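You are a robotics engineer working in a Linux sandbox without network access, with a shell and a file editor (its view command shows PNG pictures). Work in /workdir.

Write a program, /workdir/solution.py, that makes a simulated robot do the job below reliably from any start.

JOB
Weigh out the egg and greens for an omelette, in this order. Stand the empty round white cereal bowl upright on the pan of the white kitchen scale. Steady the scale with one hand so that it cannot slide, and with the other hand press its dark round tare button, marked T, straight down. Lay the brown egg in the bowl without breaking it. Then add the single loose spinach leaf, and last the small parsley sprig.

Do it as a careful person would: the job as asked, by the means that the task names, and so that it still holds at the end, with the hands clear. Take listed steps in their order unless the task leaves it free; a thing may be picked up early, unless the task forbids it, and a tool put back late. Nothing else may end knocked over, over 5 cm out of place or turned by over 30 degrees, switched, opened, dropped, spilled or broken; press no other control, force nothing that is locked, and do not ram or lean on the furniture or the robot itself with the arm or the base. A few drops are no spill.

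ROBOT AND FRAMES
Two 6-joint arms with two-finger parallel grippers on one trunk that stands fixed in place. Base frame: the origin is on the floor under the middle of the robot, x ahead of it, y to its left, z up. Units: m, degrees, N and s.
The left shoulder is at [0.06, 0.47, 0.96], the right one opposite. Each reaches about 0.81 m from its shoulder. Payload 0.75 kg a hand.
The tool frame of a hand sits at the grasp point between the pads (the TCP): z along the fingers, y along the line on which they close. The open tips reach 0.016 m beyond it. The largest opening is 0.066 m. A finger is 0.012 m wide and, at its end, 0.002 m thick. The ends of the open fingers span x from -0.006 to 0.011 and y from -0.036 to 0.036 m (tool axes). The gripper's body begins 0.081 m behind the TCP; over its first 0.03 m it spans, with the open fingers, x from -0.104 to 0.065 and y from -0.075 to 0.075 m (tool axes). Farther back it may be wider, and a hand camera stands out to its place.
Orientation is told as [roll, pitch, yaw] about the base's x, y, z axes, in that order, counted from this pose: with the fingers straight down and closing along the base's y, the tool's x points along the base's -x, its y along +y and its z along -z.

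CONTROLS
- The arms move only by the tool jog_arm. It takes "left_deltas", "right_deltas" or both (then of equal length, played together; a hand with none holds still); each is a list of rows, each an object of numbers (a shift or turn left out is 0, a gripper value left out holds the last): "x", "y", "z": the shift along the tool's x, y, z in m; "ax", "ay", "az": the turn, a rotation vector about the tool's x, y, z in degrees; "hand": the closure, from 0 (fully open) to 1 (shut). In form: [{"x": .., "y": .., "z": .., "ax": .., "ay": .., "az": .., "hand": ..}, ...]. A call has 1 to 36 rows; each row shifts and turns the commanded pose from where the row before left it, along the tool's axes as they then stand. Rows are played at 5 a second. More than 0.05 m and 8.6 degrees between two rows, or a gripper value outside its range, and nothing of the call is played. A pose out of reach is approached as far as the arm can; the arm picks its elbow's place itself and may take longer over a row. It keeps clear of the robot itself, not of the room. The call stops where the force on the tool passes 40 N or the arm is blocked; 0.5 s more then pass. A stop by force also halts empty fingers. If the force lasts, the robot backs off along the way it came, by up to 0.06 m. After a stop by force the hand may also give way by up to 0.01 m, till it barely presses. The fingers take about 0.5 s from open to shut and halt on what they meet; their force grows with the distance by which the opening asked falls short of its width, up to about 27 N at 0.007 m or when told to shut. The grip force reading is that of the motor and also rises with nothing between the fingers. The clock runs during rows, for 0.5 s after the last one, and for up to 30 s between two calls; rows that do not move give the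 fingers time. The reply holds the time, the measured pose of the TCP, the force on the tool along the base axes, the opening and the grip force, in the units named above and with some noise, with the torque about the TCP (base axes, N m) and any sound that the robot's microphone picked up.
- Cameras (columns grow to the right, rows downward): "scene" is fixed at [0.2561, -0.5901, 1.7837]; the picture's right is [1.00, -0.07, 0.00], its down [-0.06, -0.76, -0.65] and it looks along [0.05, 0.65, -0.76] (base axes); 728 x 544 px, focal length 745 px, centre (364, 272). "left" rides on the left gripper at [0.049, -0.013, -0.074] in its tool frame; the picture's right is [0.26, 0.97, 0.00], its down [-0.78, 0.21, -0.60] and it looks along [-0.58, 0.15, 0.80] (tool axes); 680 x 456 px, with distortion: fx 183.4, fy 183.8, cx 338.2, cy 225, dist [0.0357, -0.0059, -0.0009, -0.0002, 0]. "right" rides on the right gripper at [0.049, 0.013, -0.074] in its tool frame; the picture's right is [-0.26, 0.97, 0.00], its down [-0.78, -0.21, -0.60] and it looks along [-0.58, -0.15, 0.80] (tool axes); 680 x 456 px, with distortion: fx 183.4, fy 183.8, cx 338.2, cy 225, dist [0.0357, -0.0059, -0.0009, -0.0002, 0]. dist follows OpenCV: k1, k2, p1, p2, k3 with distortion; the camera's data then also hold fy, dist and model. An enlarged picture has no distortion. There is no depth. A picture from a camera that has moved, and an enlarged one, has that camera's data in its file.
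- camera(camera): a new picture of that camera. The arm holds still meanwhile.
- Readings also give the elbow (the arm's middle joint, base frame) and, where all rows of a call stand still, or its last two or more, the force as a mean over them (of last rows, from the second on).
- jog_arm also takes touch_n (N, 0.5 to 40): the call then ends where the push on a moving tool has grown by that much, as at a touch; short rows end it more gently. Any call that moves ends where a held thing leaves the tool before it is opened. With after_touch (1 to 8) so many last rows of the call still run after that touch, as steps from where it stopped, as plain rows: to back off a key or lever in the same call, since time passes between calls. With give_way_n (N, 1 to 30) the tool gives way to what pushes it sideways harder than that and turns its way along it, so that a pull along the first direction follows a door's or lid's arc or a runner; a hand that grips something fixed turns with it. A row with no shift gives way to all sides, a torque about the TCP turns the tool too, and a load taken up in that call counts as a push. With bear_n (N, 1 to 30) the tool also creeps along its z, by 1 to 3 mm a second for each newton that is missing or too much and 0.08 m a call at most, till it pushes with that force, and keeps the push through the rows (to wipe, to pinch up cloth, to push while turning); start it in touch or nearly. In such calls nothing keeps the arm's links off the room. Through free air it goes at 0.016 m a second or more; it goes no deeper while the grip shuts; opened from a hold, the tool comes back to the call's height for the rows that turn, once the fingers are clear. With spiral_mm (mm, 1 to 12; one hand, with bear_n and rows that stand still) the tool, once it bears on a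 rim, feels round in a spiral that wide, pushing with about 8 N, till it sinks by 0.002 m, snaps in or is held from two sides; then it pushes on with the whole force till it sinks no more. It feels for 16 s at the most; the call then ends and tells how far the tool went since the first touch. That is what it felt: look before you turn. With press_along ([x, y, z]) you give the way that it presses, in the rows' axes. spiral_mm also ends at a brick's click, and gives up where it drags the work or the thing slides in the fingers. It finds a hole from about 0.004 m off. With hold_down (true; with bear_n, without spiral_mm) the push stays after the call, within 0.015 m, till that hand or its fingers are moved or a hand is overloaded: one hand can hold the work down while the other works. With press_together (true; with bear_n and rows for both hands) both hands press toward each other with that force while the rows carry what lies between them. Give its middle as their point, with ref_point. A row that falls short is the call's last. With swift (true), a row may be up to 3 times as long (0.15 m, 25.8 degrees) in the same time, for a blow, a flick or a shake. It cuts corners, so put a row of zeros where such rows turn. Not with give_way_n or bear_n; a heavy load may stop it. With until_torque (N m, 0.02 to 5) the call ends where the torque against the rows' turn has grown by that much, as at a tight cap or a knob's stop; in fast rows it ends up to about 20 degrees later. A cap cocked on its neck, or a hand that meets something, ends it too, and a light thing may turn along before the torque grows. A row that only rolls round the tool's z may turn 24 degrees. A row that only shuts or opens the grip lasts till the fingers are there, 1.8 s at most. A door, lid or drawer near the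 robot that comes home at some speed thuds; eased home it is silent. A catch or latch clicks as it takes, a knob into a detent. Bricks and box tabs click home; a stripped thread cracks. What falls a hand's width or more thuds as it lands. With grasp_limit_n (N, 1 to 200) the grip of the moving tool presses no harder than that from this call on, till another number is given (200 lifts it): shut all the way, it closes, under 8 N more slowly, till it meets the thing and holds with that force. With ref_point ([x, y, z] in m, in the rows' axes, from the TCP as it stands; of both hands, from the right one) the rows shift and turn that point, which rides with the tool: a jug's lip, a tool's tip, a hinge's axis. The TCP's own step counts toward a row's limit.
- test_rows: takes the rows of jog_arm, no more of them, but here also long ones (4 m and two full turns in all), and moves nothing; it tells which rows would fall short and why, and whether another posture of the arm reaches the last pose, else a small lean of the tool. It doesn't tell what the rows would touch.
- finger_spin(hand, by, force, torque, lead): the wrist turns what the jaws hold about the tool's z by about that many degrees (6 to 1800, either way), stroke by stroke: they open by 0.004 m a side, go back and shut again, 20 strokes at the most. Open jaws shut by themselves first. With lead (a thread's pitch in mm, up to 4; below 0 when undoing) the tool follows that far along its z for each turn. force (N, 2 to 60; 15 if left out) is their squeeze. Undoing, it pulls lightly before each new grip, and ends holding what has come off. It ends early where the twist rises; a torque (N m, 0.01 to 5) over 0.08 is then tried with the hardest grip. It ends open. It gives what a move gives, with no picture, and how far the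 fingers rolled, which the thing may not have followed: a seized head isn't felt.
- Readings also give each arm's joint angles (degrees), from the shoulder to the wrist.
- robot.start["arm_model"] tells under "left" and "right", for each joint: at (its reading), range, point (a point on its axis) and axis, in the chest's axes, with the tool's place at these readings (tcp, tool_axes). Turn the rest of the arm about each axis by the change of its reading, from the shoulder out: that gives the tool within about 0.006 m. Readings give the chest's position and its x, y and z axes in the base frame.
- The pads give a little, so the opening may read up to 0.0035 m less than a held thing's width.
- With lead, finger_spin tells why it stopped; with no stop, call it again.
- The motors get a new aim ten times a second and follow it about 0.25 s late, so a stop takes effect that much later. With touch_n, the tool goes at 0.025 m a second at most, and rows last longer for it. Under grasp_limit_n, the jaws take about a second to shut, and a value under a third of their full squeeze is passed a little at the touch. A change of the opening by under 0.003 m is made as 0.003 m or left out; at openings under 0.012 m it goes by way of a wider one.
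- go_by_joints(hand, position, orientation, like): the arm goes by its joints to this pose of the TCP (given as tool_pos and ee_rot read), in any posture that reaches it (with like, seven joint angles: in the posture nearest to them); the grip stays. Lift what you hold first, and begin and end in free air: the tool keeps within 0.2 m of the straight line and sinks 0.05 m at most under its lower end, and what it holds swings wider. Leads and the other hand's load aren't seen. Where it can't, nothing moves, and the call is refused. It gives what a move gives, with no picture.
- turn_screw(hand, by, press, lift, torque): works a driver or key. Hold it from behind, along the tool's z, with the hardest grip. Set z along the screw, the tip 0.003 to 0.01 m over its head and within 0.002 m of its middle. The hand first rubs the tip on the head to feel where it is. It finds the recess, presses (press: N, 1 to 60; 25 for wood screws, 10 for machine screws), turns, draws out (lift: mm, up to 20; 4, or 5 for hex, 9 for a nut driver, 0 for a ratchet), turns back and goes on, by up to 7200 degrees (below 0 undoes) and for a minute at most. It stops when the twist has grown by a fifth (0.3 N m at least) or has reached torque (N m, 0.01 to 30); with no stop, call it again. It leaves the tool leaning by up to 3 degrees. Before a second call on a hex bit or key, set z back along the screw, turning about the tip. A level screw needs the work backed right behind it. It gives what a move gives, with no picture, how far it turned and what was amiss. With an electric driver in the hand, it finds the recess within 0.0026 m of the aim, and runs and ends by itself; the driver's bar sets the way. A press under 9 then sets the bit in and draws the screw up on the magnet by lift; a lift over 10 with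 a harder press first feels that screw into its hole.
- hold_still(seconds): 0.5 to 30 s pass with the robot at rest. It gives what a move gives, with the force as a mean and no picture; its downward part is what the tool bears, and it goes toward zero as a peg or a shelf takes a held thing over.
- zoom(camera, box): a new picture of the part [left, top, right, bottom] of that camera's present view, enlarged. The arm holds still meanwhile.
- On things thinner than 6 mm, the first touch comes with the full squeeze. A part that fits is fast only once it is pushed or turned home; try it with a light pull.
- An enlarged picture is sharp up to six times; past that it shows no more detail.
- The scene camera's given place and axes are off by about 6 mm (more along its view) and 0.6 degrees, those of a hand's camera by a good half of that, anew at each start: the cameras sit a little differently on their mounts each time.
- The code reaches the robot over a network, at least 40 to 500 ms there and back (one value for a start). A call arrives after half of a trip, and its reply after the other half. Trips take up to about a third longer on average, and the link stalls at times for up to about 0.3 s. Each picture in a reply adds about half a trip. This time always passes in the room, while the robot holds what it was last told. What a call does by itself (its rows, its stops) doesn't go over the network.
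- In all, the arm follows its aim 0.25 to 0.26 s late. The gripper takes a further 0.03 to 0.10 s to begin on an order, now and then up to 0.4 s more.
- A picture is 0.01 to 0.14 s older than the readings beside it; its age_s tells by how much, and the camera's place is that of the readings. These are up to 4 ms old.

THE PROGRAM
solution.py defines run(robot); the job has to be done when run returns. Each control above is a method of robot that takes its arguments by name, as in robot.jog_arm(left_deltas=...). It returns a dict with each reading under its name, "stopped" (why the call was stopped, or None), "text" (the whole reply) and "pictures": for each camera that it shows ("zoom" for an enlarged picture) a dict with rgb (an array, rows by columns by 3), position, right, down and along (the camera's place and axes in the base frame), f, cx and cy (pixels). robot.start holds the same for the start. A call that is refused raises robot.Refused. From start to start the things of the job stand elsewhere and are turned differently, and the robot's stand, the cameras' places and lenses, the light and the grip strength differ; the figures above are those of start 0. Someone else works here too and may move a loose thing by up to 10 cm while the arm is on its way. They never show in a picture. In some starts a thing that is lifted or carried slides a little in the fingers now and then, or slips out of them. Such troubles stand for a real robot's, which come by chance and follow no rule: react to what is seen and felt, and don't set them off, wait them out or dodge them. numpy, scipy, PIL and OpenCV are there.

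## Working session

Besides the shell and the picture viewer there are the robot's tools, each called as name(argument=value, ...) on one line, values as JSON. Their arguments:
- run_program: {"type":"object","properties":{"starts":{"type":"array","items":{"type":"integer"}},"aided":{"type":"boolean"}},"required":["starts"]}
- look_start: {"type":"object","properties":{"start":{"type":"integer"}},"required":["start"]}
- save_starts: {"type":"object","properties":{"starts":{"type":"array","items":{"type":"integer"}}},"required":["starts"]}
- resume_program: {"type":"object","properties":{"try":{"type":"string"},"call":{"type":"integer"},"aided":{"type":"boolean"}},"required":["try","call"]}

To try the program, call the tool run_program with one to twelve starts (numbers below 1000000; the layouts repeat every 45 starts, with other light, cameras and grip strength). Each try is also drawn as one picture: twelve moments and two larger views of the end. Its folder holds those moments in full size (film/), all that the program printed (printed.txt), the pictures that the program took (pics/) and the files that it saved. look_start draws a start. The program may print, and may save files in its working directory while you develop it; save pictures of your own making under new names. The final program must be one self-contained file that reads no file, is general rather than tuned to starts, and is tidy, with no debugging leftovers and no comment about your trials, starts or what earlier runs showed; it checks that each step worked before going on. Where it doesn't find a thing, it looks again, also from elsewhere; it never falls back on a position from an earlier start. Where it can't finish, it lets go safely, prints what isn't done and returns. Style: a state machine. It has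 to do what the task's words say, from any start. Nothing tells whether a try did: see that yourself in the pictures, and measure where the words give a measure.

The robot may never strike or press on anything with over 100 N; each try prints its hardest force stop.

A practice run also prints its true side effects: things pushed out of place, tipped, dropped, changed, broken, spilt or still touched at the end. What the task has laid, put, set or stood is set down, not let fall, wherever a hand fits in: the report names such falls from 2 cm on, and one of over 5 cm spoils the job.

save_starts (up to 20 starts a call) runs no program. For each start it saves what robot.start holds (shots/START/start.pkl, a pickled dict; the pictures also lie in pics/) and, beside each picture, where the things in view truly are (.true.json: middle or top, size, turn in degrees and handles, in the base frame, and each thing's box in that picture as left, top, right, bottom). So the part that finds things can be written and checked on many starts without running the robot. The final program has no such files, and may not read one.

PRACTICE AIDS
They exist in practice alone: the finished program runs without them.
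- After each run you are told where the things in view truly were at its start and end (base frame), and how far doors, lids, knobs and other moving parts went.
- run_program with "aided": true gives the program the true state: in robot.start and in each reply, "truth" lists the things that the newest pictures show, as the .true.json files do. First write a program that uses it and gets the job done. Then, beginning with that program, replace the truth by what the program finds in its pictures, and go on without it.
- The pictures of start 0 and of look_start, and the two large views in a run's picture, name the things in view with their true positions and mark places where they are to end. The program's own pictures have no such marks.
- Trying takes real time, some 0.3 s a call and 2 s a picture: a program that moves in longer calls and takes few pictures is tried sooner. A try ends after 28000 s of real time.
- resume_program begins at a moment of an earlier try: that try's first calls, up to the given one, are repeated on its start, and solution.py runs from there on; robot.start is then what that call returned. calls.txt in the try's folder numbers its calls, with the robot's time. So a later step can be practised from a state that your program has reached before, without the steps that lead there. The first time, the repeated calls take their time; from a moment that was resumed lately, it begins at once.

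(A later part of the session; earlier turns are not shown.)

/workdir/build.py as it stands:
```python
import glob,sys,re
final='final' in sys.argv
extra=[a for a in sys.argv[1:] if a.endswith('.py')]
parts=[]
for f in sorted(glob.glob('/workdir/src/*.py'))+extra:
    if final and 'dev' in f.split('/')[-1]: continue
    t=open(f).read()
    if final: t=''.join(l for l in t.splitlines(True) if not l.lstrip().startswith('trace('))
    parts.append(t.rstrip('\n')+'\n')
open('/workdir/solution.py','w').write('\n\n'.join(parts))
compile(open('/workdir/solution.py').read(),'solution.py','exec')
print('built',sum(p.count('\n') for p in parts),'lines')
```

```bash
cd /workdir; cat src/05_dev.py; cat dev/slips.py
```

```text
import pickle as _pickle
np.set_printoptions(suppress=True, linewidth=220, precision=4)
_LOG = []
TRACE_FILE = "log.txt"
def trace(*items):
    def show(v):
        if isinstance(v, (float, np.floating)): return "%.4f" % v
        return str(v)
    line = " ".join(show(v) for v in items)
    if TRACE_FILE is None: print(line)
    elif TRACE_FILE:
        with open(TRACE_FILE, "a") as f: f.write(line + "\n")


_COUNT = [0]
def dev_keep(view):
    _COUNT[0] += 1
    name = "v%03d" % _COUNT[0]
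    if TRACE_FILE:
        cv2.imwrite(name + ".jpg", view.rgb[..., ::-1], [cv2.IMWRITE_JPEG_QUALITY, 95])
        _pickle.dump({k: v for k, v in vars(view).items() if k != "rgb"}, open(name + ".pkl", "wb"))
    return name
_WATCH = [None]
_LAST = {}
def dev_note(arm, reply):
    out = ""
    for t in reply.get("truth", []):
        if t["name"] not in ("cereal bowl", "kitchen scale", "egg", "spinach leaf", "parsley sprig"): continue
        c = np.array(t.get("centre", [0, 0, 0]))
        if t["name"] == _WATCH[0]:
            out = "| %s tilt %s" % (t["centre"], t["tilt"]) + (" yaw %s" % t["yaw"] if t["name"] == "kitchen scale" else "") + out
        if t["name"] not in _LAST: _LAST[t["name"]] = c
        if norm(c - _LAST[t["name"]]) > 0.004:
            if t["name"] != _WATCH[0] or norm(arm.pose.point - c) > 0.11:
                out += " MOVED %s %s->%s" % (t["name"], _LAST[t["name"]].tolist(), c.tolist())
            _LAST[t["name"]] = c
    other = "left" if arm.side == "right" else "right"
    if reply[other + "_tool_pos"][2] < 0.96: out += " other z %.4f Fz %.1f" % (reply[other + "_tool_pos"][2], reply[other + "_wrist_force"][2])
    return out
def dev_watch(name):
    _WATCH[0] = name
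    return name
def dev_say(c):
    if c.arm is None: return "none %.1f" % c.cost
    z = c.pose.axes[:, 2]; q = np.degrees(c.arm.joints_for(c.pose))
    return "%s cost %.1f lean %.0f L %.3f roll %.0f at %s open %.3f %s" % (c.arm.side, c.cost, np.degrees(np.arccos(min(1, -z[2]))), norm(c.pose.point - HAND * z - c.arm.shoulder), q[5], c.pose.point, c.opening, "RELAY" if isinstance(c.detail, Sighting) else c.detail if not isinstance(c.detail, Choice) else "")
import sys, glob, re
n = 0
for pat in sys.argv[1:]:
    for d in sorted(glob.glob(f"runs/{pat}_start*")):
        try: lines = open(d + "/log.txt").read().split("\n")
        except Exception: continue
        n += 1
        thing = None; t0 = None; k0 = 0
        for k, l in enumerate(lines):
            if l.startswith("====="): thing = l[6:]
            if l.startswith("at grasp"): k0 = k
            if l.startswith("SETBACK") and ("left the tool" in l or "slipped" in l or "get hold" in l):
                js = [x for x in lines[k0:k] if x.startswith("  jog")]
                print(d[5:], thing, "|", l[8:70], "|", " ".join("%s:z%s:o%.1f" % (x.split()[2][:-3], re.search(r"\[.*? ([\d.]+) *\]", x).group(1)[:5], 1000 * float(re.search(r" o ([\d.]+)", x).group(1))) for x in js[-5:]))
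print(n)
```

```bash
cd /workdir && python3 - <<'E'
import cv2,numpy as np
names="128 130 132 154 156 158 177 179 181 200 202 204 225 227 229 248 250 253 271 273 275 298 301 303 322 324 326 347 349 351 370 372 374 391 401 404".split()
t=[]
for n in names:
    im=cv2.imread(f'runs/043_start238/pics/{n}_zoom.png'); im=cv2.resize(im,(260,175)); cv2.putText(im,n,(3,14),0,0.5,(0,0,255),2); t.append(im)
cv2.imwrite('/tmp/m.png',np.vstack([np.hstack(t[i:i+6]) for i in range(0,36,6)]))
E
```

```text
(no output)
```

View /tmp/m.png

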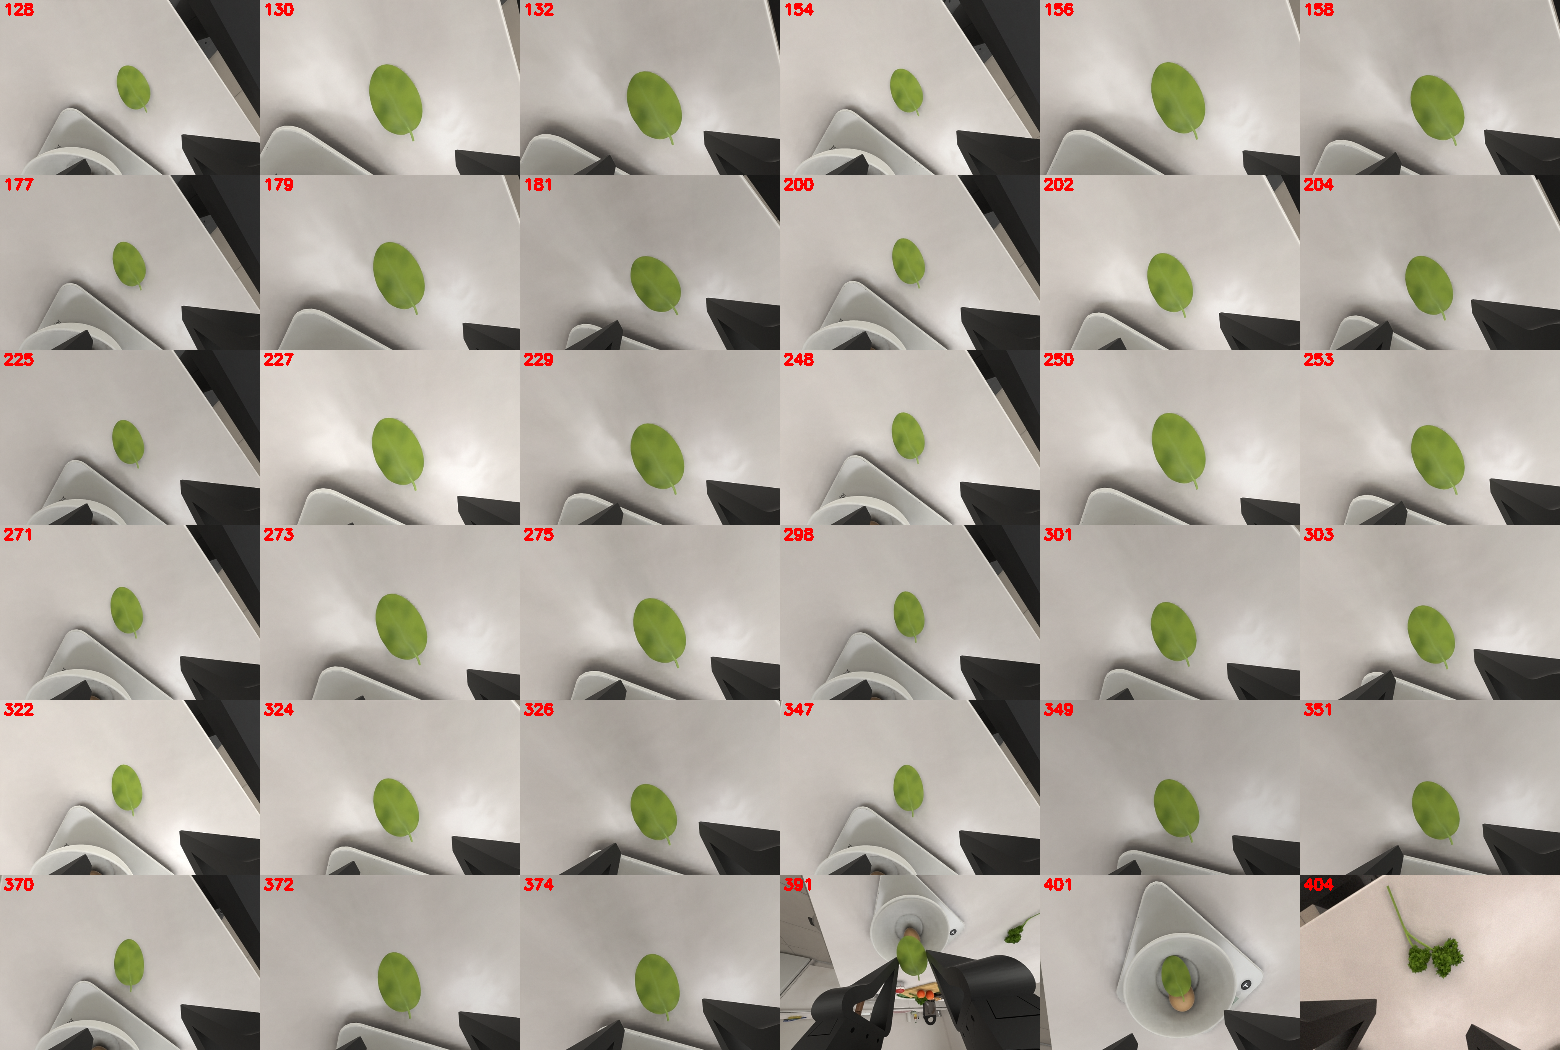

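```bash
cd /workdir && cp -r src /tmp/src_backup_f && python3 build.py && ls dev
```

```text
built 2038 lines
b1.py
b2.py
b3.py
b4.py
b5.py
b6.py
base0.py
bo.py
bo2.py
bowlset.py
c1.py
common.py
drag.py
e1.py
e10.py
e2.py
e3.py
e4.py
e5.py
e6.py
e7.py
e8.py
e9.py
egg.py
endframes.py
eo.py
f1.py
fin.py
fits.pkl
force_slide.py
fstat.py
g1.py
g2.py
g3.py
g4.py
kin.py
l1.py
last.py
leaf.py
lib.py
lint.py
m1.py
m2.py
mont.py
p0.py
p1.py
p10.py
p11.py
p12.py
p13.py
p14.py
p15.py
p16.py
p2.py
p3.py
p4.py
p5.py
p6.py
p7.py
p8.py
p9.py
pg.py
rear.py
rel.py
s1.py
s2.py
s3.py
show.py
slips.py
st.py
st2.py
steady.py
sum.py
t1.py
t2.py
t3.py
t4.py
t5.py
t6.py
t7.py
t8.py
t9.py
tab.py
v1.py
v2.py
view0.py
```

run_program(starts=[238,237], aided=true)

```text
start 238: the program ran to its end; ended at 417 s after 287 calls; force stops 0; side effects: none; picture: runs/044_start238/film.png
truly, at the start (base frame, m): cereal bowl middle [0.45, 0.202, 0.934], turned -7.0 degrees; kitchen scale pan top [0.471, -0.048, 0.918], turned 180.0 degrees; kitchen scale middle [0.471, -0.03, 0.909], turned 180.0 degrees; kitchen scale tare button middle [0.416, 0.056, 0.919], slid to -0.0 (shut 0.0, open 0.002); egg middle [0.299, -0.203, 0.919], turned -22.0 degrees; spinach leaf middle [0.318, -0.077, 0.904], turned -102.0 degrees; parsley sprig middle [0.296, 0.261, 0.921], turned 171.0 degrees; top right island drawer middle [0.477, 0.07, 0.779], slid to 0.0 (shut 0.0, open 0.475)
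truly, at the end (base frame, m): cereal bowl middle [0.469, -0.063, 0.952], turned -23.0 degrees; kitchen scale pan top [0.471, -0.048, 0.918], turned 180.0 degrees; kitchen scale middle [0.471, -0.03, 0.909], turned 180.0 degrees; kitchen scale tare button middle [0.416, 0.056, 0.919], slid to -0.0 (shut 0.0, open 0.002); egg middle [0.477, -0.055, 0.945], turned -50.0 degrees; spinach leaf middle [0.452, -0.051, 0.946], turned -102.0 degrees; parsley sprig middle [0.476, -0.042, 0.989], turned -164.0 degrees; square dinner plate middle [0.659, 0.503, 0.914], turned -83.0 degrees
truly, parts that move: kitchen scale tare button slides from 0 (shut) to 2 (open) mm: -0 at the start, -0 to 2 on the way, -0 at the end; top right island drawer slides from 0 (shut) to 475 (open) mm: 0 at the start, 0 to 0 on the way, 0 at the end; dial turns from 0 (shut) to 355 (open) degrees: 0 at the start, 0 to 0 on the way, 0 at the end; second right island drawer slides from 0 (shut) to 475 (open) mm: 0 at the start, 0 to 0 on the way, 0 at the end; third right island drawer slides from 0 (shut) to 475 (open) mm: 0 at the start, 0 to 0 on the way, 0 at the end
While adding the spinach leaf: the right arm was stopped in row 5 (right hand): the held thing left the tool.
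While adding the spinach leaf: the right arm was stopped in row 4 (right hand): the held thing left the tool.
While adding the spinach leaf: the right arm was stopped in row 4 (right hand): the held thing left the tool.
While adding the spinach leaf: the right arm was stopped in row 4 (right hand): the held thing left the tool.
All done.

start 237: the program ran to its end; ended at 425 s after 224 calls; force stops 0; side effects: none; picture: runs/044_start237/film.png
truly, at the start (base frame, m): cereal bowl middle [0.426, 0.329, 0.934], turned 23.0 degrees; kitchen scale pan top [0.564, 0.067, 0.918], turned -91.0 degrees; kitchen scale middle [0.546, 0.067, 0.909], turned -91.0 degrees; kitchen scale tare button middle [0.459, 0.013, 0.919], slid to -0.0 (shut 0.0, open 0.002); egg middle [0.504, -0.144, 0.919], turned -146.0 degrees; spinach leaf middle [0.361, -0.159, 0.904], turned 55.0 degrees; parsley sprig middle [0.37, 0.102, 0.921], turned -112.0 degrees
truly, at the end (base frame, m): cereal bowl middle [0.564, 0.068, 0.952], turned 9.0 degrees; kitchen scale pan top [0.564, 0.067, 0.918], turned -91.0 degrees; kitchen scale middle [0.546, 0.067, 0.909], turned -91.0 degrees; kitchen scale tare button middle [0.46, 0.013, 0.919], slid to -0.0 (shut 0.0, open 0.002); egg middle [0.576, 0.057, 0.945], turned -134.0 degrees; spinach leaf middle [0.548, 0.069, 0.948], turned 119.0 degrees; parsley sprig middle [0.534, 0.058, 0.973], turned -123.0 degrees
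truly, parts that move: kitchen scale tare button slides from 0 (shut) to 2 (open) mm: -0 at the start, -0 to 2 on the way, -0 at the end; top right island drawer slides from 0 (shut) to 475 (open) mm: 0 at the start, 0 to 0 on the way, 0 at the end; dial turns from 0 (shut) to 355 (open) degrees: 0 at the start, 0 to 0 on the way, 0 at the end; second right island drawer slides from 0 (shut) to 475 (open) mm: 0 at the start, 0 to 0 on the way, 0 at the end
All done.
```

```bash
cd /workdir && awk '/===== LOOK spinach/{f=1} /===== LOOK parsley/{f=0} f' runs/044_start238/log.txt | grep -v "^     miss" | cut -c1-210 | head -150
```

```text
===== LOOK spinach leaf
  jog right 172.8000 6 [ 0.3445 -0.0553  1.0548] L 0.571 F 29 -12.1000 o 0.0658   | [0.318, -0.077, 0.904] tilt 10
  look right v021
scale (Scale(xy=array([ 0.4838, -0.0255]), angle=np.float64(1.5554188464710246)), np.float32(0.23214285))
food spinach leaf (array([ 0.3284, -0.0739]), 72, np.float64(0.054), np.float64(0.041), True, 0.9)
===== PICK spinach leaf
grasp right cost 9.1 lean 8 L 0.483 roll -4 at [ 0.3303 -0.0699  0.918 ] open 0.063 0.04101877387366168
  jog right 176.1000 4 [ 0.3292 -0.0693  0.9918] L 0.471 F 19 2.7000 o 0.0658   | [0.318, -0.077, 0.904] tilt 10
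  look right v022
food spinach leaf (array([ 0.3281, -0.0731]), 71, np.float64(0.058), np.float64(0.041), True, 0.9)
grasp right cost 1.3 lean 8 L 0.483 roll -3 at [ 0.33   -0.0692  0.918 ] open 0.063 0.041113419455732436
  jog right 177.6000 3 [ 0.3309 -0.0698  0.9606] L 0.469 F 15 -3.4000 o 0.0658   | [0.318, -0.077, 0.904] tilt 10
  look right v023
food spinach leaf (array([ 0.3275, -0.0733]), 70, np.float64(0.058), np.float64(0.04), True, 0.9)
still there [-0.5317 -0.1344  0.    ]
  jog right 179.1000 3 [ 0.332  -0.0684  0.9523] L 0.472 F 18 -3.3000 o 0.0658   | [0.318, -0.077, 0.904] tilt 10
  jog right 180.3000 3 [ 0.3322 -0.0681  0.94  ] L 0.472 F 4 3.8000 o 0.0658   | [0.318, -0.077, 0.904] tilt 10
  jog right 181.5000 3 [ 0.3296 -0.0681  0.9285] L 0.471 F 5 4.9000 o 0.0658   | [0.318, -0.077, 0.904] tilt 10
  jog right 182.4000 1 [ 0.329  -0.0685  0.9238] L 0.471 F 5 3.0000 o 0.0658   | [0.318, -0.077, 0.904] tilt 10
  jog right 183.2000 1 [ 0.3285 -0.0688  0.9186] L 0.471 F 5 4.2000 o 0.0658   | [0.318, -0.077, 0.904] tilt 10
  jog right 184.0000 1 [ 0.3285 -0.0689  0.9176] L 0.471 F 14 4.9000 o 0.0655   | [0.318, -0.077, 0.904] tilt 10
  jog right 184.8000 1 [ 0.3287 -0.0687  0.9174] L 0.472 F 19 7.0000 o 0.0655   | [0.318, -0.077, 0.904] tilt 10
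  jog right 185.7000 1 [ 0.3288 -0.0686  0.9174] L 0.472 F 17 16.2000 o 0.0655   | [0.318, -0.077, 0.904] tilt 10
at grasp [-1.2358  0.6078 -0.586 ]
  jog right 186.5000 1 [ 0.3285 -0.0687  0.9175] L 0.472 F 7 2.2000 o 0.0658   | [0.318, -0.077, 0.904] tilt 10
  jog right 189.1000 1 [ 0.329  -0.0689  0.9175] L 0.472 F 4 3.0000 o 0.0398   | [0.318, -0.077, 0.905] tilt 11
  jog right 189.9000 1 [ 0.329  -0.0688  0.9176] L 0.472 F 9 -1.2000 o 0.0398   | [0.318, -0.077, 0.905] tilt 11
  jog right 190.7000 1 [ 0.3289 -0.0688  0.9178] L 0.472 F 5 2.6000 o 0.0398   | [0.318, -0.077, 0.905] tilt 11
  jog right 191.6000 1 [ 0.3289 -0.0687  0.9178] L 0.472 F 1 -0.6000 o 0.0398   | [0.318, -0.077, 0.905] tilt 11
  jog right 192.4000 1 [ 0.3293 -0.0684  0.9182] L 0.472 F 13 3.2000 o 0.0395   | [0.319, -0.077, 0.905] tilt 12
  jog right 194.4000 6 [ 0.3294 -0.0675  0.9365] L 0.472 F 9 3.7000 o 0.0200  STOP stopped in row 5 (right hand): the held thing left the tool; the commanded pose is now the measured one | [0.321, -0.078, 0.904
SETBACK the right arm was stopped in row 5 (right hand): the held thing left the tool
===== RECOVER spinach leaf
  jog right 195.7000 3 [ 0.3295 -0.0681  0.9504] L 0.473 F 9 -9.2000 o 0.0000   | [0.321, -0.078, 0.904] tilt 10
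  jog right 196.7000 2 [ 0.3299 -0.0672  0.959 ] L 0.473 F 14 -2.0000 o 0.0000   | [0.321, -0.078, 0.904] tilt 10
  jog right 197.5000 1 [ 0.3299 -0.0671  0.9592] L 0.473 F 14 -1.9000 o 0.0000   | [0.321, -0.078, 0.904] tilt 10
  jog right 198.7000 2 [ 0.3296 -0.0665  0.9605] L 0.473 F 16 -0.5000 o 0.0200   | [0.321, -0.078, 0.904] tilt 10
  jog right 200.6000 6 [ 0.3287 -0.0691  1.0093] L 0.473 F 16 1.8000 o 0.0200   | [0.321, -0.078, 0.904] tilt 10
===== NEXT spinach leaf
===== LOOK spinach leaf
  jog right 202.0000 4 [ 0.34   -0.0528  1.0529] L 0.570 F 27 -11.4000 o 0.0658   | [0.321, -0.078, 0.904] tilt 10
  look right v024
scale (Scale(xy=array([ 0.4844, -0.0256]), angle=np.float64(1.5558112000319175)), np.float32(0.23214285))
food spinach leaf (array([ 0.3309, -0.0745]), 68, np.float64(0.054), np.float64(0.041), True, 0.9)
===== PICK spinach leaf
grasp right cost 9.2 lean 8 L 0.484 roll -0 at [ 0.333  -0.0705  0.918 ] open 0.063 0.04103812954999654
  jog right 205.2000 4 [ 0.3333 -0.0693  0.9942] L 0.474 F 19 3.0000 o 0.0658   | [0.321, -0.078, 0.904] tilt 10
  look right v025
food spinach leaf (array([ 0.3305, -0.074 ]), 67, np.float64(0.057), np.float64(0.041), True, 0.9)
grasp right cost 1.2 lean 8 L 0.484 roll 1 at [ 0.3326 -0.0701  0.918 ] open 0.063 0.04121904887689319
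  jog right 206.9000 4 [ 0.3344 -0.0691  0.959 ] L 0.471 F 5 5.2000 o 0.0619   | [0.321, -0.078, 0.904] tilt 10
  look right v026
food spinach leaf (array([ 0.3297, -0.0742]), 67, np.float64(0.058), np.float64(0.04), True, 0.9)
still there [-0.7479 -0.1786  0.    ]
  jog right 208.4000 3 [ 0.332  -0.0695  0.9482] L 0.471 F 13 -2.2000 o 0.0619   | [0.321, -0.078, 0.904] tilt 10
  jog right 209.6000 3 [ 0.3334 -0.0674  0.9411] L 0.472 F 18 -1.4000 o 0.0619   | [0.321, -0.078, 0.904] tilt 10
  jog right 210.8000 3 [ 0.3319 -0.0695  0.9299] L 0.472 F 7 6.3000 o 0.0619   | [0.321, -0.078, 0.904] tilt 10
  jog right 211.6000 1 [ 0.3316 -0.0708  0.9234] L 0.472 F 11 -0.6000 o 0.0619   | [0.321, -0.078, 0.904] tilt 10
  jog right 212.5000 1 [ 0.3321 -0.0703  0.9211] L 0.472 F 6 5.5000 o 0.0619   | [0.321, -0.078, 0.904] tilt 10
  jog right 213.3000 1 [ 0.3319 -0.0714  0.9174] L 0.472 F 8 3.1000 o 0.0619   | [0.321, -0.078, 0.904] tilt 10
  jog right 214.1000 1 [ 0.3319 -0.0714  0.9173] L 0.472 F 10 6.7000 o 0.0619   | [0.321, -0.078, 0.904] tilt 10
  jog right 214.9000 1 [ 0.332  -0.0714  0.9173] L 0.472 F 13 9.5000 o 0.0616   | [0.321, -0.078, 0.904] tilt 10
at grasp [-0.5495 -1.3144 -0.6662]
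  jog right 215.8000 1 [ 0.332  -0.0714  0.9174] L 0.472 F 12 6.9000 o 0.0616   | [0.321, -0.078, 0.904] tilt 10
  jog right 218.2000 1 [ 0.3345 -0.0733  0.9177] L 0.472 F 4 2.7000 o 0.0398   | [0.324, -0.081, 0.904] tilt 11
  jog right 219.0000 1 [ 0.3344 -0.0732  0.9176] L 0.472 F 9 4.2000 o 0.0398   | [0.324, -0.081, 0.904] tilt 11
  jog right 219.8000 1 [ 0.3344 -0.0733  0.9177] L 0.472 F 10 3.3000 o 0.0398   | [0.324, -0.081, 0.905] tilt 11
  jog right 220.7000 1 [ 0.3344 -0.0732  0.9179] L 0.471 F 6 1.0000 o 0.0398   | [0.324, -0.081, 0.905] tilt 11
  jog right 222.7000 6 [ 0.3335 -0.0709  0.9337] L 0.472 F 8 2.4000 o 0.0224  STOP stopped in row 4 (right hand): the held thing left the tool; the commanded pose is now the measured one | [0.324, -0.081, 0.904
SETBACK the right arm was stopped in row 4 (right hand): the held thing left the tool
===== RECOVER spinach leaf
  jog right 223.9000 3 [ 0.3338 -0.0708  0.9515] L 0.471 F 14 -2.5000 o 0.0000   | [0.324, -0.081, 0.904] tilt 10
  jog right 224.8000 1 [ 0.3333 -0.0704  0.9517] L 0.472 F 15 -2.6000 o 0.0000   | [0.324, -0.081, 0.904] tilt 10
  jog right 226.0000 2 [ 0.3327 -0.07    0.9519] L 0.472 F 14 -2.9000 o 0.0200   | [0.324, -0.081, 0.904] tilt 10
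  jog right 227.8000 6 [ 0.3319 -0.0736  1.0105] L 0.471 F 17 1.0000 o 0.0200   | [0.324, -0.081, 0.904] tilt 10
===== NEXT spinach leaf
===== LOOK spinach leaf
  jog right 229.2000 4 [ 0.3437 -0.0553  1.0516] L 0.570 F 27 -11.9000 o 0.0660   | [0.324, -0.081, 0.904] tilt 10
  look right v027
scale (Scale(xy=array([ 0.4841, -0.0253]), angle=np.float64(1.556358835988771)), np.float32(0.23214285))
food spinach leaf (array([ 0.3345, -0.0773]), 65, np.float64(0.054), np.float64(0.041), True, 0.9)
===== PICK spinach leaf
grasp right cost 9.3 lean 8 L 0.484 roll 0 at [ 0.3373 -0.0739  0.9193] open 0.063 0.04098686279581962
  jog right 232.3000 4 [ 0.3379 -0.0739  0.9921] L 0.474 F 20 4.2000 o 0.0660   | [0.324, -0.081, 0.904] tilt 10
  look right v028
food spinach leaf (array([ 0.3341, -0.0773]), 65, np.float64(0.058), np.float64(0.041), True, 0.9)
grasp right cost 1.6 lean 2 L 0.505 roll 11 at [ 0.3359 -0.0755  0.9184] open 0.065 0.04257737680492729
  jog right 234.2000 5 [ 0.3371 -0.0761  0.9623] L 0.493 F 19 -5.3000 o 0.0629   | [0.324, -0.081, 0.904] tilt 10
  look right v029
food spinach leaf (array([ 0.3335, -0.0773]), 64, np.float64(0.057), np.float64(0.04), True, 0.9)
still there [-0.5834 -0.0656  0.    ]
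  jog right 235.7000 3 [ 0.3369 -0.0727  0.95  ] L 0.494 F 17 -2.5000 o 0.0629   | [0.324, -0.081, 0.904] tilt 10
  jog right 236.9000 3 [ 0.3367 -0.0743  0.9399] L 0.493 F 6 5.6000 o 0.0629   | [0.324, -0.081, 0.904] tilt 10
  jog right 238.1000 3 [ 0.3352 -0.0764  0.9254] L 0.493 F 12 0.6000 o 0.0629   | [0.324, -0.081, 0.904] tilt 10
  jog right 238.9000 1 [ 0.3353 -0.0763  0.9243] L 0.493 F 7 5.8000 o 0.0629   | [0.324, -0.081, 0.904] tilt 10
  jog right 239.8000 1 [ 0.3349 -0.0768  0.9186] L 0.493 F 7 2.1000 o 0.0629   | [0.324, -0.081, 0.904] tilt 10
  jog right 240.6000 1 [ 0.3348 -0.0769  0.9171] L 0.493 F 15 4.0000 o 0.0629   | [0.324, -0.081, 0.904] tilt 10
  jog right 241.4000 1 [ 0.3349 -0.0768  0.917 ] L 0.493 F 13 9.6000 o 0.0629   | [0.324, -0.081, 0.904] tilt 10
at grasp [-1.0343 -1.2498 -1.4065]
  jog right 242.2000 1 [ 0.3348 -0.0768  0.9172] L 0.493 F 5 0.6000 o 0.0632   | [0.324, -0.081, 0.904] tilt 10
  jog right 245.2000 1 [ 0.3354 -0.0754  0.9181] L 0.494 F 4 3.0000 o 0.0390   | [0.324, -0.083, 0.904] tilt 11
  jog right 247.7000 6 [ 0.3353 -0.074   0.9392] L 0.494 F 7 2.5000 o 0.0104  STOP stopped in row 4 (right hand): the held thing left the tool; the commanded pose is now the measured one | [0.325, -0.084, 0.904
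SETBACK the right arm was stopped in row 4 (right hand): the held thing left the tool
===== RECOVER spinach leaf
  jog right 248.9000 3 [ 0.3358 -0.0738  0.9563] L 0.494 F 11 -4.3000 o 0.0000   | [0.325, -0.084, 0.904] tilt 10
  jog right 249.7000 1 [ 0.3356 -0.074   0.9565] L 0.494 F 9 -4.7000 o 0.0000   | [0.325, -0.084, 0.904] tilt 10
  jog right 250.9000 2 [ 0.3359 -0.0733  0.9581] L 0.494 F 20 0.2000 o 0.0200   | [0.325, -0.084, 0.904] tilt 10
  jog right 252.8000 6 [ 0.3336 -0.0758  1.0073] L 0.494 F 7 -5.6000 o 0.0200   | [0.325, -0.084, 0.904] tilt 10
===== NEXT spinach leaf
===== LOOK spinach leaf
  jog right 254.2000 4 [ 0.347  -0.0582  1.0531] L 0.571 F 28 -11.9000 o 0.0660   | [0.325, -0.084, 0.904] tilt 10
  look right v030
scale (Scale(xy=array([ 0.4841, -0.0254]), angle=np.float64(1.5557468444141285)), np.float32(0.23214285))
food spinach leaf (array([ 0.3346, -0.0797]), 60, np.float64(0.054), np.float64(0.041), True, 0.9)
===== PICK spinach leaf
grasp right cost 7.8 lean 2 L 0.506 roll 9 at [ 0.3354 -0.0771  0.9184] open 0.063 0.04088638996226614
  jog right 257.8000 4 [ 0.3387 -0.0762  0.9954] L 0.496 F 21 3.8000 o 0.0660   | [0.325, -0.084, 0.904] tilt 10
  look right v031
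food spinach leaf (array([ 0.334 , -0.0795]), 59, np.float64(0.057), np.float64(0.041), True, 0.9)
grasp right cost 0.4 lean 2 L 0.506 roll 10 at [ 0.3349 -0.0769  0.9184] open 0.063 0.04123466225062748
  jog right 259.5000 4 [ 0.3343 -0.0774  0.9577] L 0.491 F 7 6.1000 o 0.0629   | [0.325, -0.084, 0.904] tilt 10
  look right v032
food spinach leaf (array([ 0.3333, -0.0794]), 58, np.float64(0.057), np.float64(0.04), True, 0.9)
still there [-0.728   0.0276  0.    ]
  jog right 260.9000 3 [ 0.3354 -0.0754  0.9508] L 0.495 F 20 -4.3000 o 0.0629   | [0.325, -0.084, 0.904] tilt 10
  jog right 262.2000 3 [ 0.3358 -0.0747  0.9365] L 0.494 F 6 2.1000 o 0.0629   | [0.325, -0.084, 0.904] tilt 10
  jog right 263.4000 3 [ 0.3338 -0.077   0.9283] L 0.494 F 7 6.2000 o 0.0629   | [0.325, -0.084, 0.904] tilt 10
  jog right 264.2000 1 [ 0.3338 -0.0774  0.9252] L 0.493 F 5 5.1000 o 0.0629   | [0.325, -0.084, 0.904] tilt 10
  jog right 265.0000 1 [ 0.3334 -0.0779  0.9195] L 0.494 F 7 1.8000 o 0.0629   | [0.325, -0.084, 0.904] tilt 10
  jog right 265.9000 1 [ 0.3329 -0.0782  0.9169] L 0.493 F 8 3.9000 o 0.0629   | [0.325, -0.084, 0.904] tilt 10
  jog right 266.7000 1 [ 0.333  -0.078   0.9168] L 0.493 F 14 13.7000 o 0.0629   | [0.325, -0.084, 0.904] tilt 10
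  jog right 267.5000 1 [ 0.3331 -0.078   0.9167] L 0.493 F 18 9.7000 o 0.0629   | [0.325, -0.084, 0.904] tilt 10
at grasp [-1.7443 -1.0721 -1.6632]
  jog right 268.3000 1 [ 0.3331 -0.0781  0.9169] L 0.493 F 4 -0.3000 o 0.0629   | [0.325, -0.084, 0.904] tilt 10
  jog right 271.5000 1 [ 0.3327 -0.0784  0.9172] L 0.493 F 4 -0.7000 o 0.0380   | [0.326, -0.084, 0.905] tilt 11
  jog right 273.1000 6 [ 0.3338 -0.0768  0.9364] L 0.494 F 3 0.7000 o 0.0242  STOP stopped in row 4 (right hand): the held thing left the tool; the commanded pose is now the measured one | [0.327, -0.084, 0.904
SETBACK the right arm was stopped in row 4 (right hand): the held thing left the tool
===== RECOVER spinach leaf
  jog right 274.3000 3 [ 0.3339 -0.0765  0.9507] L 0.494 F 14 -2.1000 o 0.0000   | [0.327, -0.084, 0.904] tilt 10
  jog right 275.3000 2 [ 0.3341 -0.0763  0.957 ] L 0.494 F 16 0.3000 o 0.0000   | [0.327, -0.084, 0.904] tilt 10
  jog right 276.1000 1 [ 0.3341 -0.0764  0.9571] L 0.494 F 16 -0.2000 o 0.0000   | [0.327, -0.084, 0.904] tilt 10
  jog right 277.3000 2 [ 0.3342 -0.0758  0.9575] L 0.494 F 19 0.3000 o 0.0200   | [0.327, -0.084, 0.904] tilt 10
  jog right 279.2000 6 [ 0.3323 -0.0787  1.0073] L 0.494 F 9 -6.6000 o 0.0200   | [0.327, -0.084, 0.904] tilt 10
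===== NEXT spinach leaf
===== LOOK spinach leaf
  jog right 280.4000 3 [ 0.344  -0.0604  1.0518] L 0.567 F 25 -9.3000 o 0.0658   | [0.327, -0.084, 0.904] tilt 10
  look right v033
scale (Scale(xy=array([ 0.4841, -0.0256]), angle=np.float64(1.556215448360102)), np.float32(0.23809524))
food spinach leaf (array([ 0.3362, -0.0803]), 59, np.float64(0.055), np.float64(0.041), True, 0.9)
===== PICK spinach leaf
```

```bash
cd /workdir && grep -n -E "^calibrate|^mount|^sight" runs/044_start238/log.txt | cut -c1-200; python3 dev/slips.py 03 04 | cut -c1-230 | tail -60; cat dev/leaf.py | head -60
```

```text
8:mount right [0.0011 0.     0.    ]
14:sight right 1.0000 [-9.0259  6.9035  6.2482] [ 2.0392 -0.3329 -0.8791]
15:calibrate right 1.1367 [-0.2  0.9 -0.9 -0.5  1.4 -1.5] [7.7336 1.8659]
19:sight right 0.9286 [-1.6838  0.1001 -1.6886] [ 0.0785 -0.3482  0.005 ]
20:calibrate right 2.5173 [-0.8  0.5 -0.6 -0.2  1.8 -1.9] [8.7231 6.9211]
21:mount left [-0.0033  0.0009 -0.0022]
27:sight left 0.9958 [-33.7683   1.5685 -10.9077] [ 0.3955  4.9306 -0.5099]
28:calibrate left 2.7841 [-0.7 -0.7  1.1  3.7 -3.7 -0.2] [2.6454 0.8517]
32:sight left 0.9853 [0.5659 1.4398 1.5434] [0.1347 0.3503 0.2486]
33:calibrate left 4.0998 [-1.2 -0.3  0.9  4.  -3.8 -0.5] [2.7817 3.2266]
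0
import sys,glob,re
for d in sorted(glob.glob('/workdir/runs/%s*'%sys.argv[1])):
    L=open(d+'/log.txt').read().splitlines()
    blocks=[];cur=None
    for l in L:
        if l.startswith('====='):
            cur=[l]; blocks.append(cur)
        elif cur is not None: cur.append(l)
    for k,b in enumerate(blocks):
        if b[0].startswith('===== PICK spinach'):
            g=[l for l in b if l.startswith('grasp')][-1]
            out=[]
            for l in b:
                m=re.match(r'  jog \w+ \S+ (\d+) \[\s*(\S+)\s+(\S+)\s+(\S+?)\s*\].* o (\S+)',l)
                if m and float(m[4])<0.9245: out.append('%.1f/%.0f'%(float(m[4])*1000-900,float(m[5])*1000))
                if l.startswith('at grasp'): out.append('G')
            ok = not any('SETBACK' in l for l in b+blocks[k+1])
            print(d[-10:], 'OK  ' if ok else 'FAIL', re.search(r'lean.*roll \S+',g)[0], ' '.join(out))
```

```bash
cd /workdir && cat build.py; ls -lt dev/*.py | head -50 | awk '{print $5,$8,$9}' | tr '\n' ';'; echo; grep -l -i "spinach" dev/*.py; python3 dev/leaf.py 039 | cut -c1-170; python3 dev/leaf.py 04 | cut -c1-170
```

```text
import glob,sys,re
final='final' in sys.argv
extra=[a for a in sys.argv[1:] if a.endswith('.py')]
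parts=[]
for f in sorted(glob.glob('/workdir/src/*.py'))+extra:
    if final and 'dev' in f.split('/')[-1]: continue
    t=open(f).read()
    if final: t=''.join(l for l in t.splitlines(True) if not l.lstrip().startswith('trace('))
    parts.append(t.rstrip('\n')+'\n')
open('/workdir/solution.py','w').write('\n\n'.join(parts))
compile(open('/workdir/solution.py').read(),'solution.py','exec')
print('built',sum(p.count('\n') for p in parts),'lines')
880 21:16 dev/endframes.py;1791 20:52 dev/st2.py;1380 20:52 dev/st.py;595 20:51 dev/last.py;1366 20:36 dev/lint.py;804 20:20 dev/rear.py;291 20:04 dev/p16.py;838 19:50 dev/p15.py;1086 19:41 dev/drag.py;1642 19:41 dev/p14.py;845 19:33 dev/p13.py;358 19:28 dev/force_slide.py;1085 19:15 dev/eo.py;802 19:15 dev/slips.py;578 19:13 dev/bo2.py;1081 19:13 dev/bo.py;1341 18:16 dev/p7.py;855 18:15 dev/p12.py;602 18:14 dev/p11.py;655 18:10 dev/p10.py;1156 18:10 dev/egg.py;1100 17:57 dev/steady.py;1327 17:55 dev/fin.py;2058 17:44 dev/p9.py;836 17:27 dev/p8.py;434 17:07 dev/l1.py;1391 17:07 dev/pg.py;725 17:06 dev/s3.py;692 17:05 dev/s2.py;1527 17:04 dev/s1.py;455 17:03 dev/b6.py;707 17:02 dev/b5.py;810 17:02 dev/b4.py;562 17:01 dev/b3.py;942 17:00 dev/b2.py;745 17:00 dev/b1.py;1164 16:58 dev/bowlset.py;1043 16:43 dev/g4.py;824 16:42 dev/g3.py;1060 16:42 dev/g2.py;2032 16:41 dev/g1.py;816 16:25 dev/p3.py;3145 16:08 dev/e10.py;956 16:04 dev/p6.py;941 15:40 dev/fstat.py;1868 15:36 dev/e9.py;999 15:16 dev/rel.py;2429 15:07 dev/e8.py;1429 14:48 dev/p5.py;675 14:46 dev/p4.py;
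dev/e10.py
dev/e2.py
dev/e4.py
dev/e5.py
dev/e6.py
dev/e7.py
dev/e8.py
dev/fin.py
dev/g1.py
dev/g2.py
dev/l1.py
dev/leaf.py
dev/t8.py
dev/tab.py
9_start101 OK   lean 0 L 0.426 roll 3 23.2/63 20.0/63 17.4/63 17.4/63 17.4/63 G 17.3/63 17.4/40 17.4/40 17.5/40 17.7/40 17.8/40 18.0/40
9_start106 OK   lean 0 L 0.405 roll -46 22.5/64 17.7/64 17.1/64 17.0/64 G 17.1/64 17.1/39 17.1/39 17.1/39 17.2/39 17.2/39 17.3/39 19.6/39
9_start106 OK   lean 8 L 0.544 roll 36 23.6/63 23.2/63 19.8/63 19.8/62 G 19.9/63 20.2/40 20.0/40 19.8/40 19.6/40 19.7/40 19.9/40 20.0/40 20.2/40 20.5/40
9_start110 OK   lean 0 L 0.311 roll -79 23.1/63 19.6/63 17.0/63 17.1/62 17.2/62 G 17.2/62 16.7/39 16.8/40 17.0/39 17.1/39 19.3/39
9_start120 OK   lean 0 L 0.324 roll -86 23.3/63 19.1/63 17.4/64 17.4/63 17.4/62 G 17.4/62 17.3/44 17.3/44 17.4/40 17.4/40 17.4/40 17.5/40 17.9/40
9_start122 OK   lean 0 L 0.325 roll -64 23.0/62 18.0/62 17.1/62 17.0/63 G 17.1/63 17.0/41 17.0/41 17.0/41 18.1/40
9_start128 OK   lean 0 L 0.372 roll -68 22.2/62 17.5/62 17.5/62 17.4/62 G 17.4/62 17.6/41 17.6/40 17.6/40 17.5/40 17.6/40 18.8/40
9_start130 OK   lean 0 L 0.391 roll 14 23.7/63 19.6/63 17.1/63 16.9/63 G 17.0/63 17.2/39 17.4/40
9_start131 OK   lean 0 L 0.395 roll -56 23.1/62 18.6/62 16.5/62 16.5/61 16.2/60 G 16.3/61 16.4/39 16.4/40 16.4/40 16.3/40 16.3/40 16.4/40 18.9/40
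9_start166 OK   lean 0 L 0.483 roll 62 22.1/63 19.2/63 18.9/63 18.8/63 G 19.0/63 19.1/60 19.1/60 19.3/44 19.4/40 19.5/40
9_start168 OK   lean 0 L 0.409 roll -20 22.2/64 19.1/64 16.5/64 16.3/64 16.2/64 G 16.4/64 16.4/39 16.4/39 16.5/39 16.4/39 16.7/39 16.7/39 17.4/39
39_start76 OK   lean 0 L 0.479 roll 62 23.5/62 20.1/62 19.0/62 18.9/62 G 19.1/62 18.8/40 18.8/40 19.0/40 19.0/40 18.9/40 19.0/40 19.1/40 19.3/40 22.7/40
39_start93 OK   lean 0 L 0.410 roll -49 24.1/62 21.1/62 14.1/62 13.9/61 13.9/61 G 13.9/61 13.8/40 14.0/40 14.0/40 14.1/40 14.3/40 14.7/40
0_start200 OK   lean 0 L 0.306 roll -80 22.2/63 18.2/63 17.7/63 17.7/62 G 17.8/63 17.7/40 17.7/40 17.7/40 18.7/40
0_start201 OK   lean 0 L 0.423 roll -85 20.1/62 16.6/62 16.5/62 G 16.5/62 16.6/60 16.5/52 16.5/41 16.5/40 16.5/40 16.4/40 16.4/40 16.7/40 16.8/40 17.5/40
0_start202 FAIL lean 0 L 0.462 roll -10 24.0/63 21.0/63 16.0/63 16.0/63 16.0/63 15.9/63 G 16.0/63 16.5/40
0_start202 OK   lean 0 L 0.462 roll -12 22.6/61 17.8/61 16.2/61 16.1/61 16.1/61 G 16.1/61 16.3/39 16.3/39 16.3/39 16.3/39 16.4/39 16.7/39
0_start203 OK   lean 0 L 0.374 roll 56 23.7/63 19.5/63 17.0/62 17.0/62 17.1/62 G 17.1/62 16.6/39 16.6/39 16.6/39 16.7/39 16.8/39 17.0/39 18.4/39
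0_start204 OK   lean 0 L 0.388 roll 37 20.7/61 16.6/61 15.3/61 15.4/60 G 15.3/61 15.5/39 15.4/39 15.5/39 15.6/39 15.8/39 16.3/39
0_start205 OK   lean 0 L 0.422 roll -78 23.0/63 18.4/63 17.4/63 17.3/63 17.4/62 G 17.5/62 17.6/40 17.6/40 17.6/40 17.7/40 17.8/40 18.1/40
0_start206 OK   lean 0 L 0.406 roll -28 22.7/62 19.3/62 14.5/62 14.0/62 14.1/62 13.9/61 G 14.1/61 14.2/40 14.2/40 14.4/40
0_start207 OK   lean 0 L 0.476 roll -67 24.4/62 17.3/62 16.9/62 16.8/61 16.8/61 G 16.9/62 16.8/40 16.8/40 16.8/40 16.8/40 16.9/40 17.1/40 17.1/40 17.4/40
0_start207 OK   lean 0 L 0.575 roll -1 24.4/63 22.0/63 17.2/63 14.9/63 G 15.0/63 15.2/40 15.8/40
0_start208 OK   lean 0 L 0.418 roll -61 24.2/63 19.1/63 15.8/62 15.8/62 15.7/62 G 15.6/62 15.7/39 15.9/39 15.9/39 16.1/39 16.3/39
0_start209 OK   lean 0 L 0.450 roll -7 23.7/63 19.0/63 16.2/63 15.9/63 15.8/63 G 15.9/63 15.5/40 15.5/40 15.5/40 15.6/40 15.7/40 15.8/40 15.8/40 16.5/40
0_start210 OK   lean 0 L 0.315 roll -88 20.7/63 16.9/63 16.6/63 16.8/62 G 16.8/63 17.0/40 17.0/40 17.1/40 17.7/40
0_start211 OK   lean 0 L 0.498 roll 63 21.5/63 18.1/63 18.1/63 18.0/63 G 18.1/63 18.1/40 18.1/40 18.4/40 18.0/40 18.3/40 18.4/40 18.5/40 18.8/40
1_start212 OK   lean 0 L 0.328 roll -64 24.1/62 20.3/62 17.6/62 16.3/61 16.4/60 16.4/60 G 16.5/60 16.5/40 16.5/40 16.6/40 16.6/40 17.3/40
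1_start213 OK   lean 0 L 0.408 roll -20 22.9/64 18.6/64 16.4/63 16.3/63 G 16.4/64 16.3/41 16.3/40 16.2/38 16.2/39 16.5/39 16.5/39 16.6/39 18.0/39
1_start214 OK   lean 0 L 0.429 roll 50 23.5/61 19.9/61 17.1/61 16.9/62 16.8/62 G 16.9/62 16.7/40 16.8/40 16.9/40 17.1/40 17.2/40 17.4/40
1_start214 OK   lean 0 L 0.565 roll -60 22.2/63 17.3/63 15.9/63 15.9/63 15.8/63 G 16.0/63 16.0/40 16.0/40 16.2/40 15.6/40 15.7/40 16.1/40 16.4/40
1_start215 OK   lean 0 L 0.459 roll -9 23.2/63 17.8/63 16.9/63 16.9/63 G 17.0/63 16.8/40 16.8/40 16.9/40 16.9/40 16.9/40 17.2/40 18.5/40
1_start216 OK   lean 0 L 0.458 roll 63 22.4/63 19.7/63 16.0/63 15.9/63 15.8/62 15.7/62 G 15.9/62 15.9/40 16.0/40 15.9/40 16.0/40 16.1/40 16.2/40 16.5/40
1_start217 OK   lean 0 L 0.389 roll -75 23.7/63 17.7/63 15.3/62 15.3/62 15.3/62 G 15.2/63 15.1/40 15.1/40 15.0/40 15.0/40 15.1/40 16.3/40
1_start218 OK   lean 0 L 0.374 roll -68 22.3/63 18.6/63 17.8/63 17.8/62 G 17.7/62 17.7/40 17.7/40 17.7/40 17.7/40 17.8/40 19.8/40
1_start219 OK   lean 0 L 0.498 roll 11 23.6/63 20.9/63 17.5/63 14.7/63 14.6/63 G 14.6/63 14.9/39 14.9/39 15.0/39 15.2/39
1_start220 OK   lean 0 L 0.400 roll 14 23.5/63 18.4/63 17.5/63 17.4/63 G 17.5/63 17.6/44 17.7/44 17.7/39 17.6/40 17.8/40 17.8/40 18.3/40
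1_start221 OK   lean 0 L 0.395 roll -56 23.4/62 19.3/62 15.9/62 15.9/62 15.9/62 G 16.0/62 16.1/39 16.1/39 16.1/39 16.1/39 16.2/39 17.1/39
1_start222 OK   lean 0 L 0.415 roll -53 20.2/64 16.5/64 15.7/64 15.6/64 G 15.8/64 15.6/40 15.6/40 15.7/40 15.9/40 16.1/40 16.4/40
1_start222 OK   lean 0 L 0.563 roll 11 21.4/63 17.2/63 15.4/63 15.4/63 15.4/63 G 15.4/63 15.3/40 15.3/40 15.3/40 15.2/40 15.3/40 15.3/40 15.6/40 15.7/40 15.8/40 16.0/40
1_start223 OK   lean 0 L 0.357 roll 67 24.2/63 20.8/63 17.2/63 14.6/62 14.5/62 14.4/62 G 14.5/62 14.5/38 14.5/39 14.5/39 14.4/39 15.4/39Traceback (most recent call last):
  File "/workdir/dev/leaf.py", line 3, in <module>
    L=open(d+'/log.txt').read().splitlines()
      ~~~~^^^^^^^^^^^^^^
FileNotFoundError: [Errno 2] No such file or directory: '/workdir/runs/042_start224/log.txt'
```

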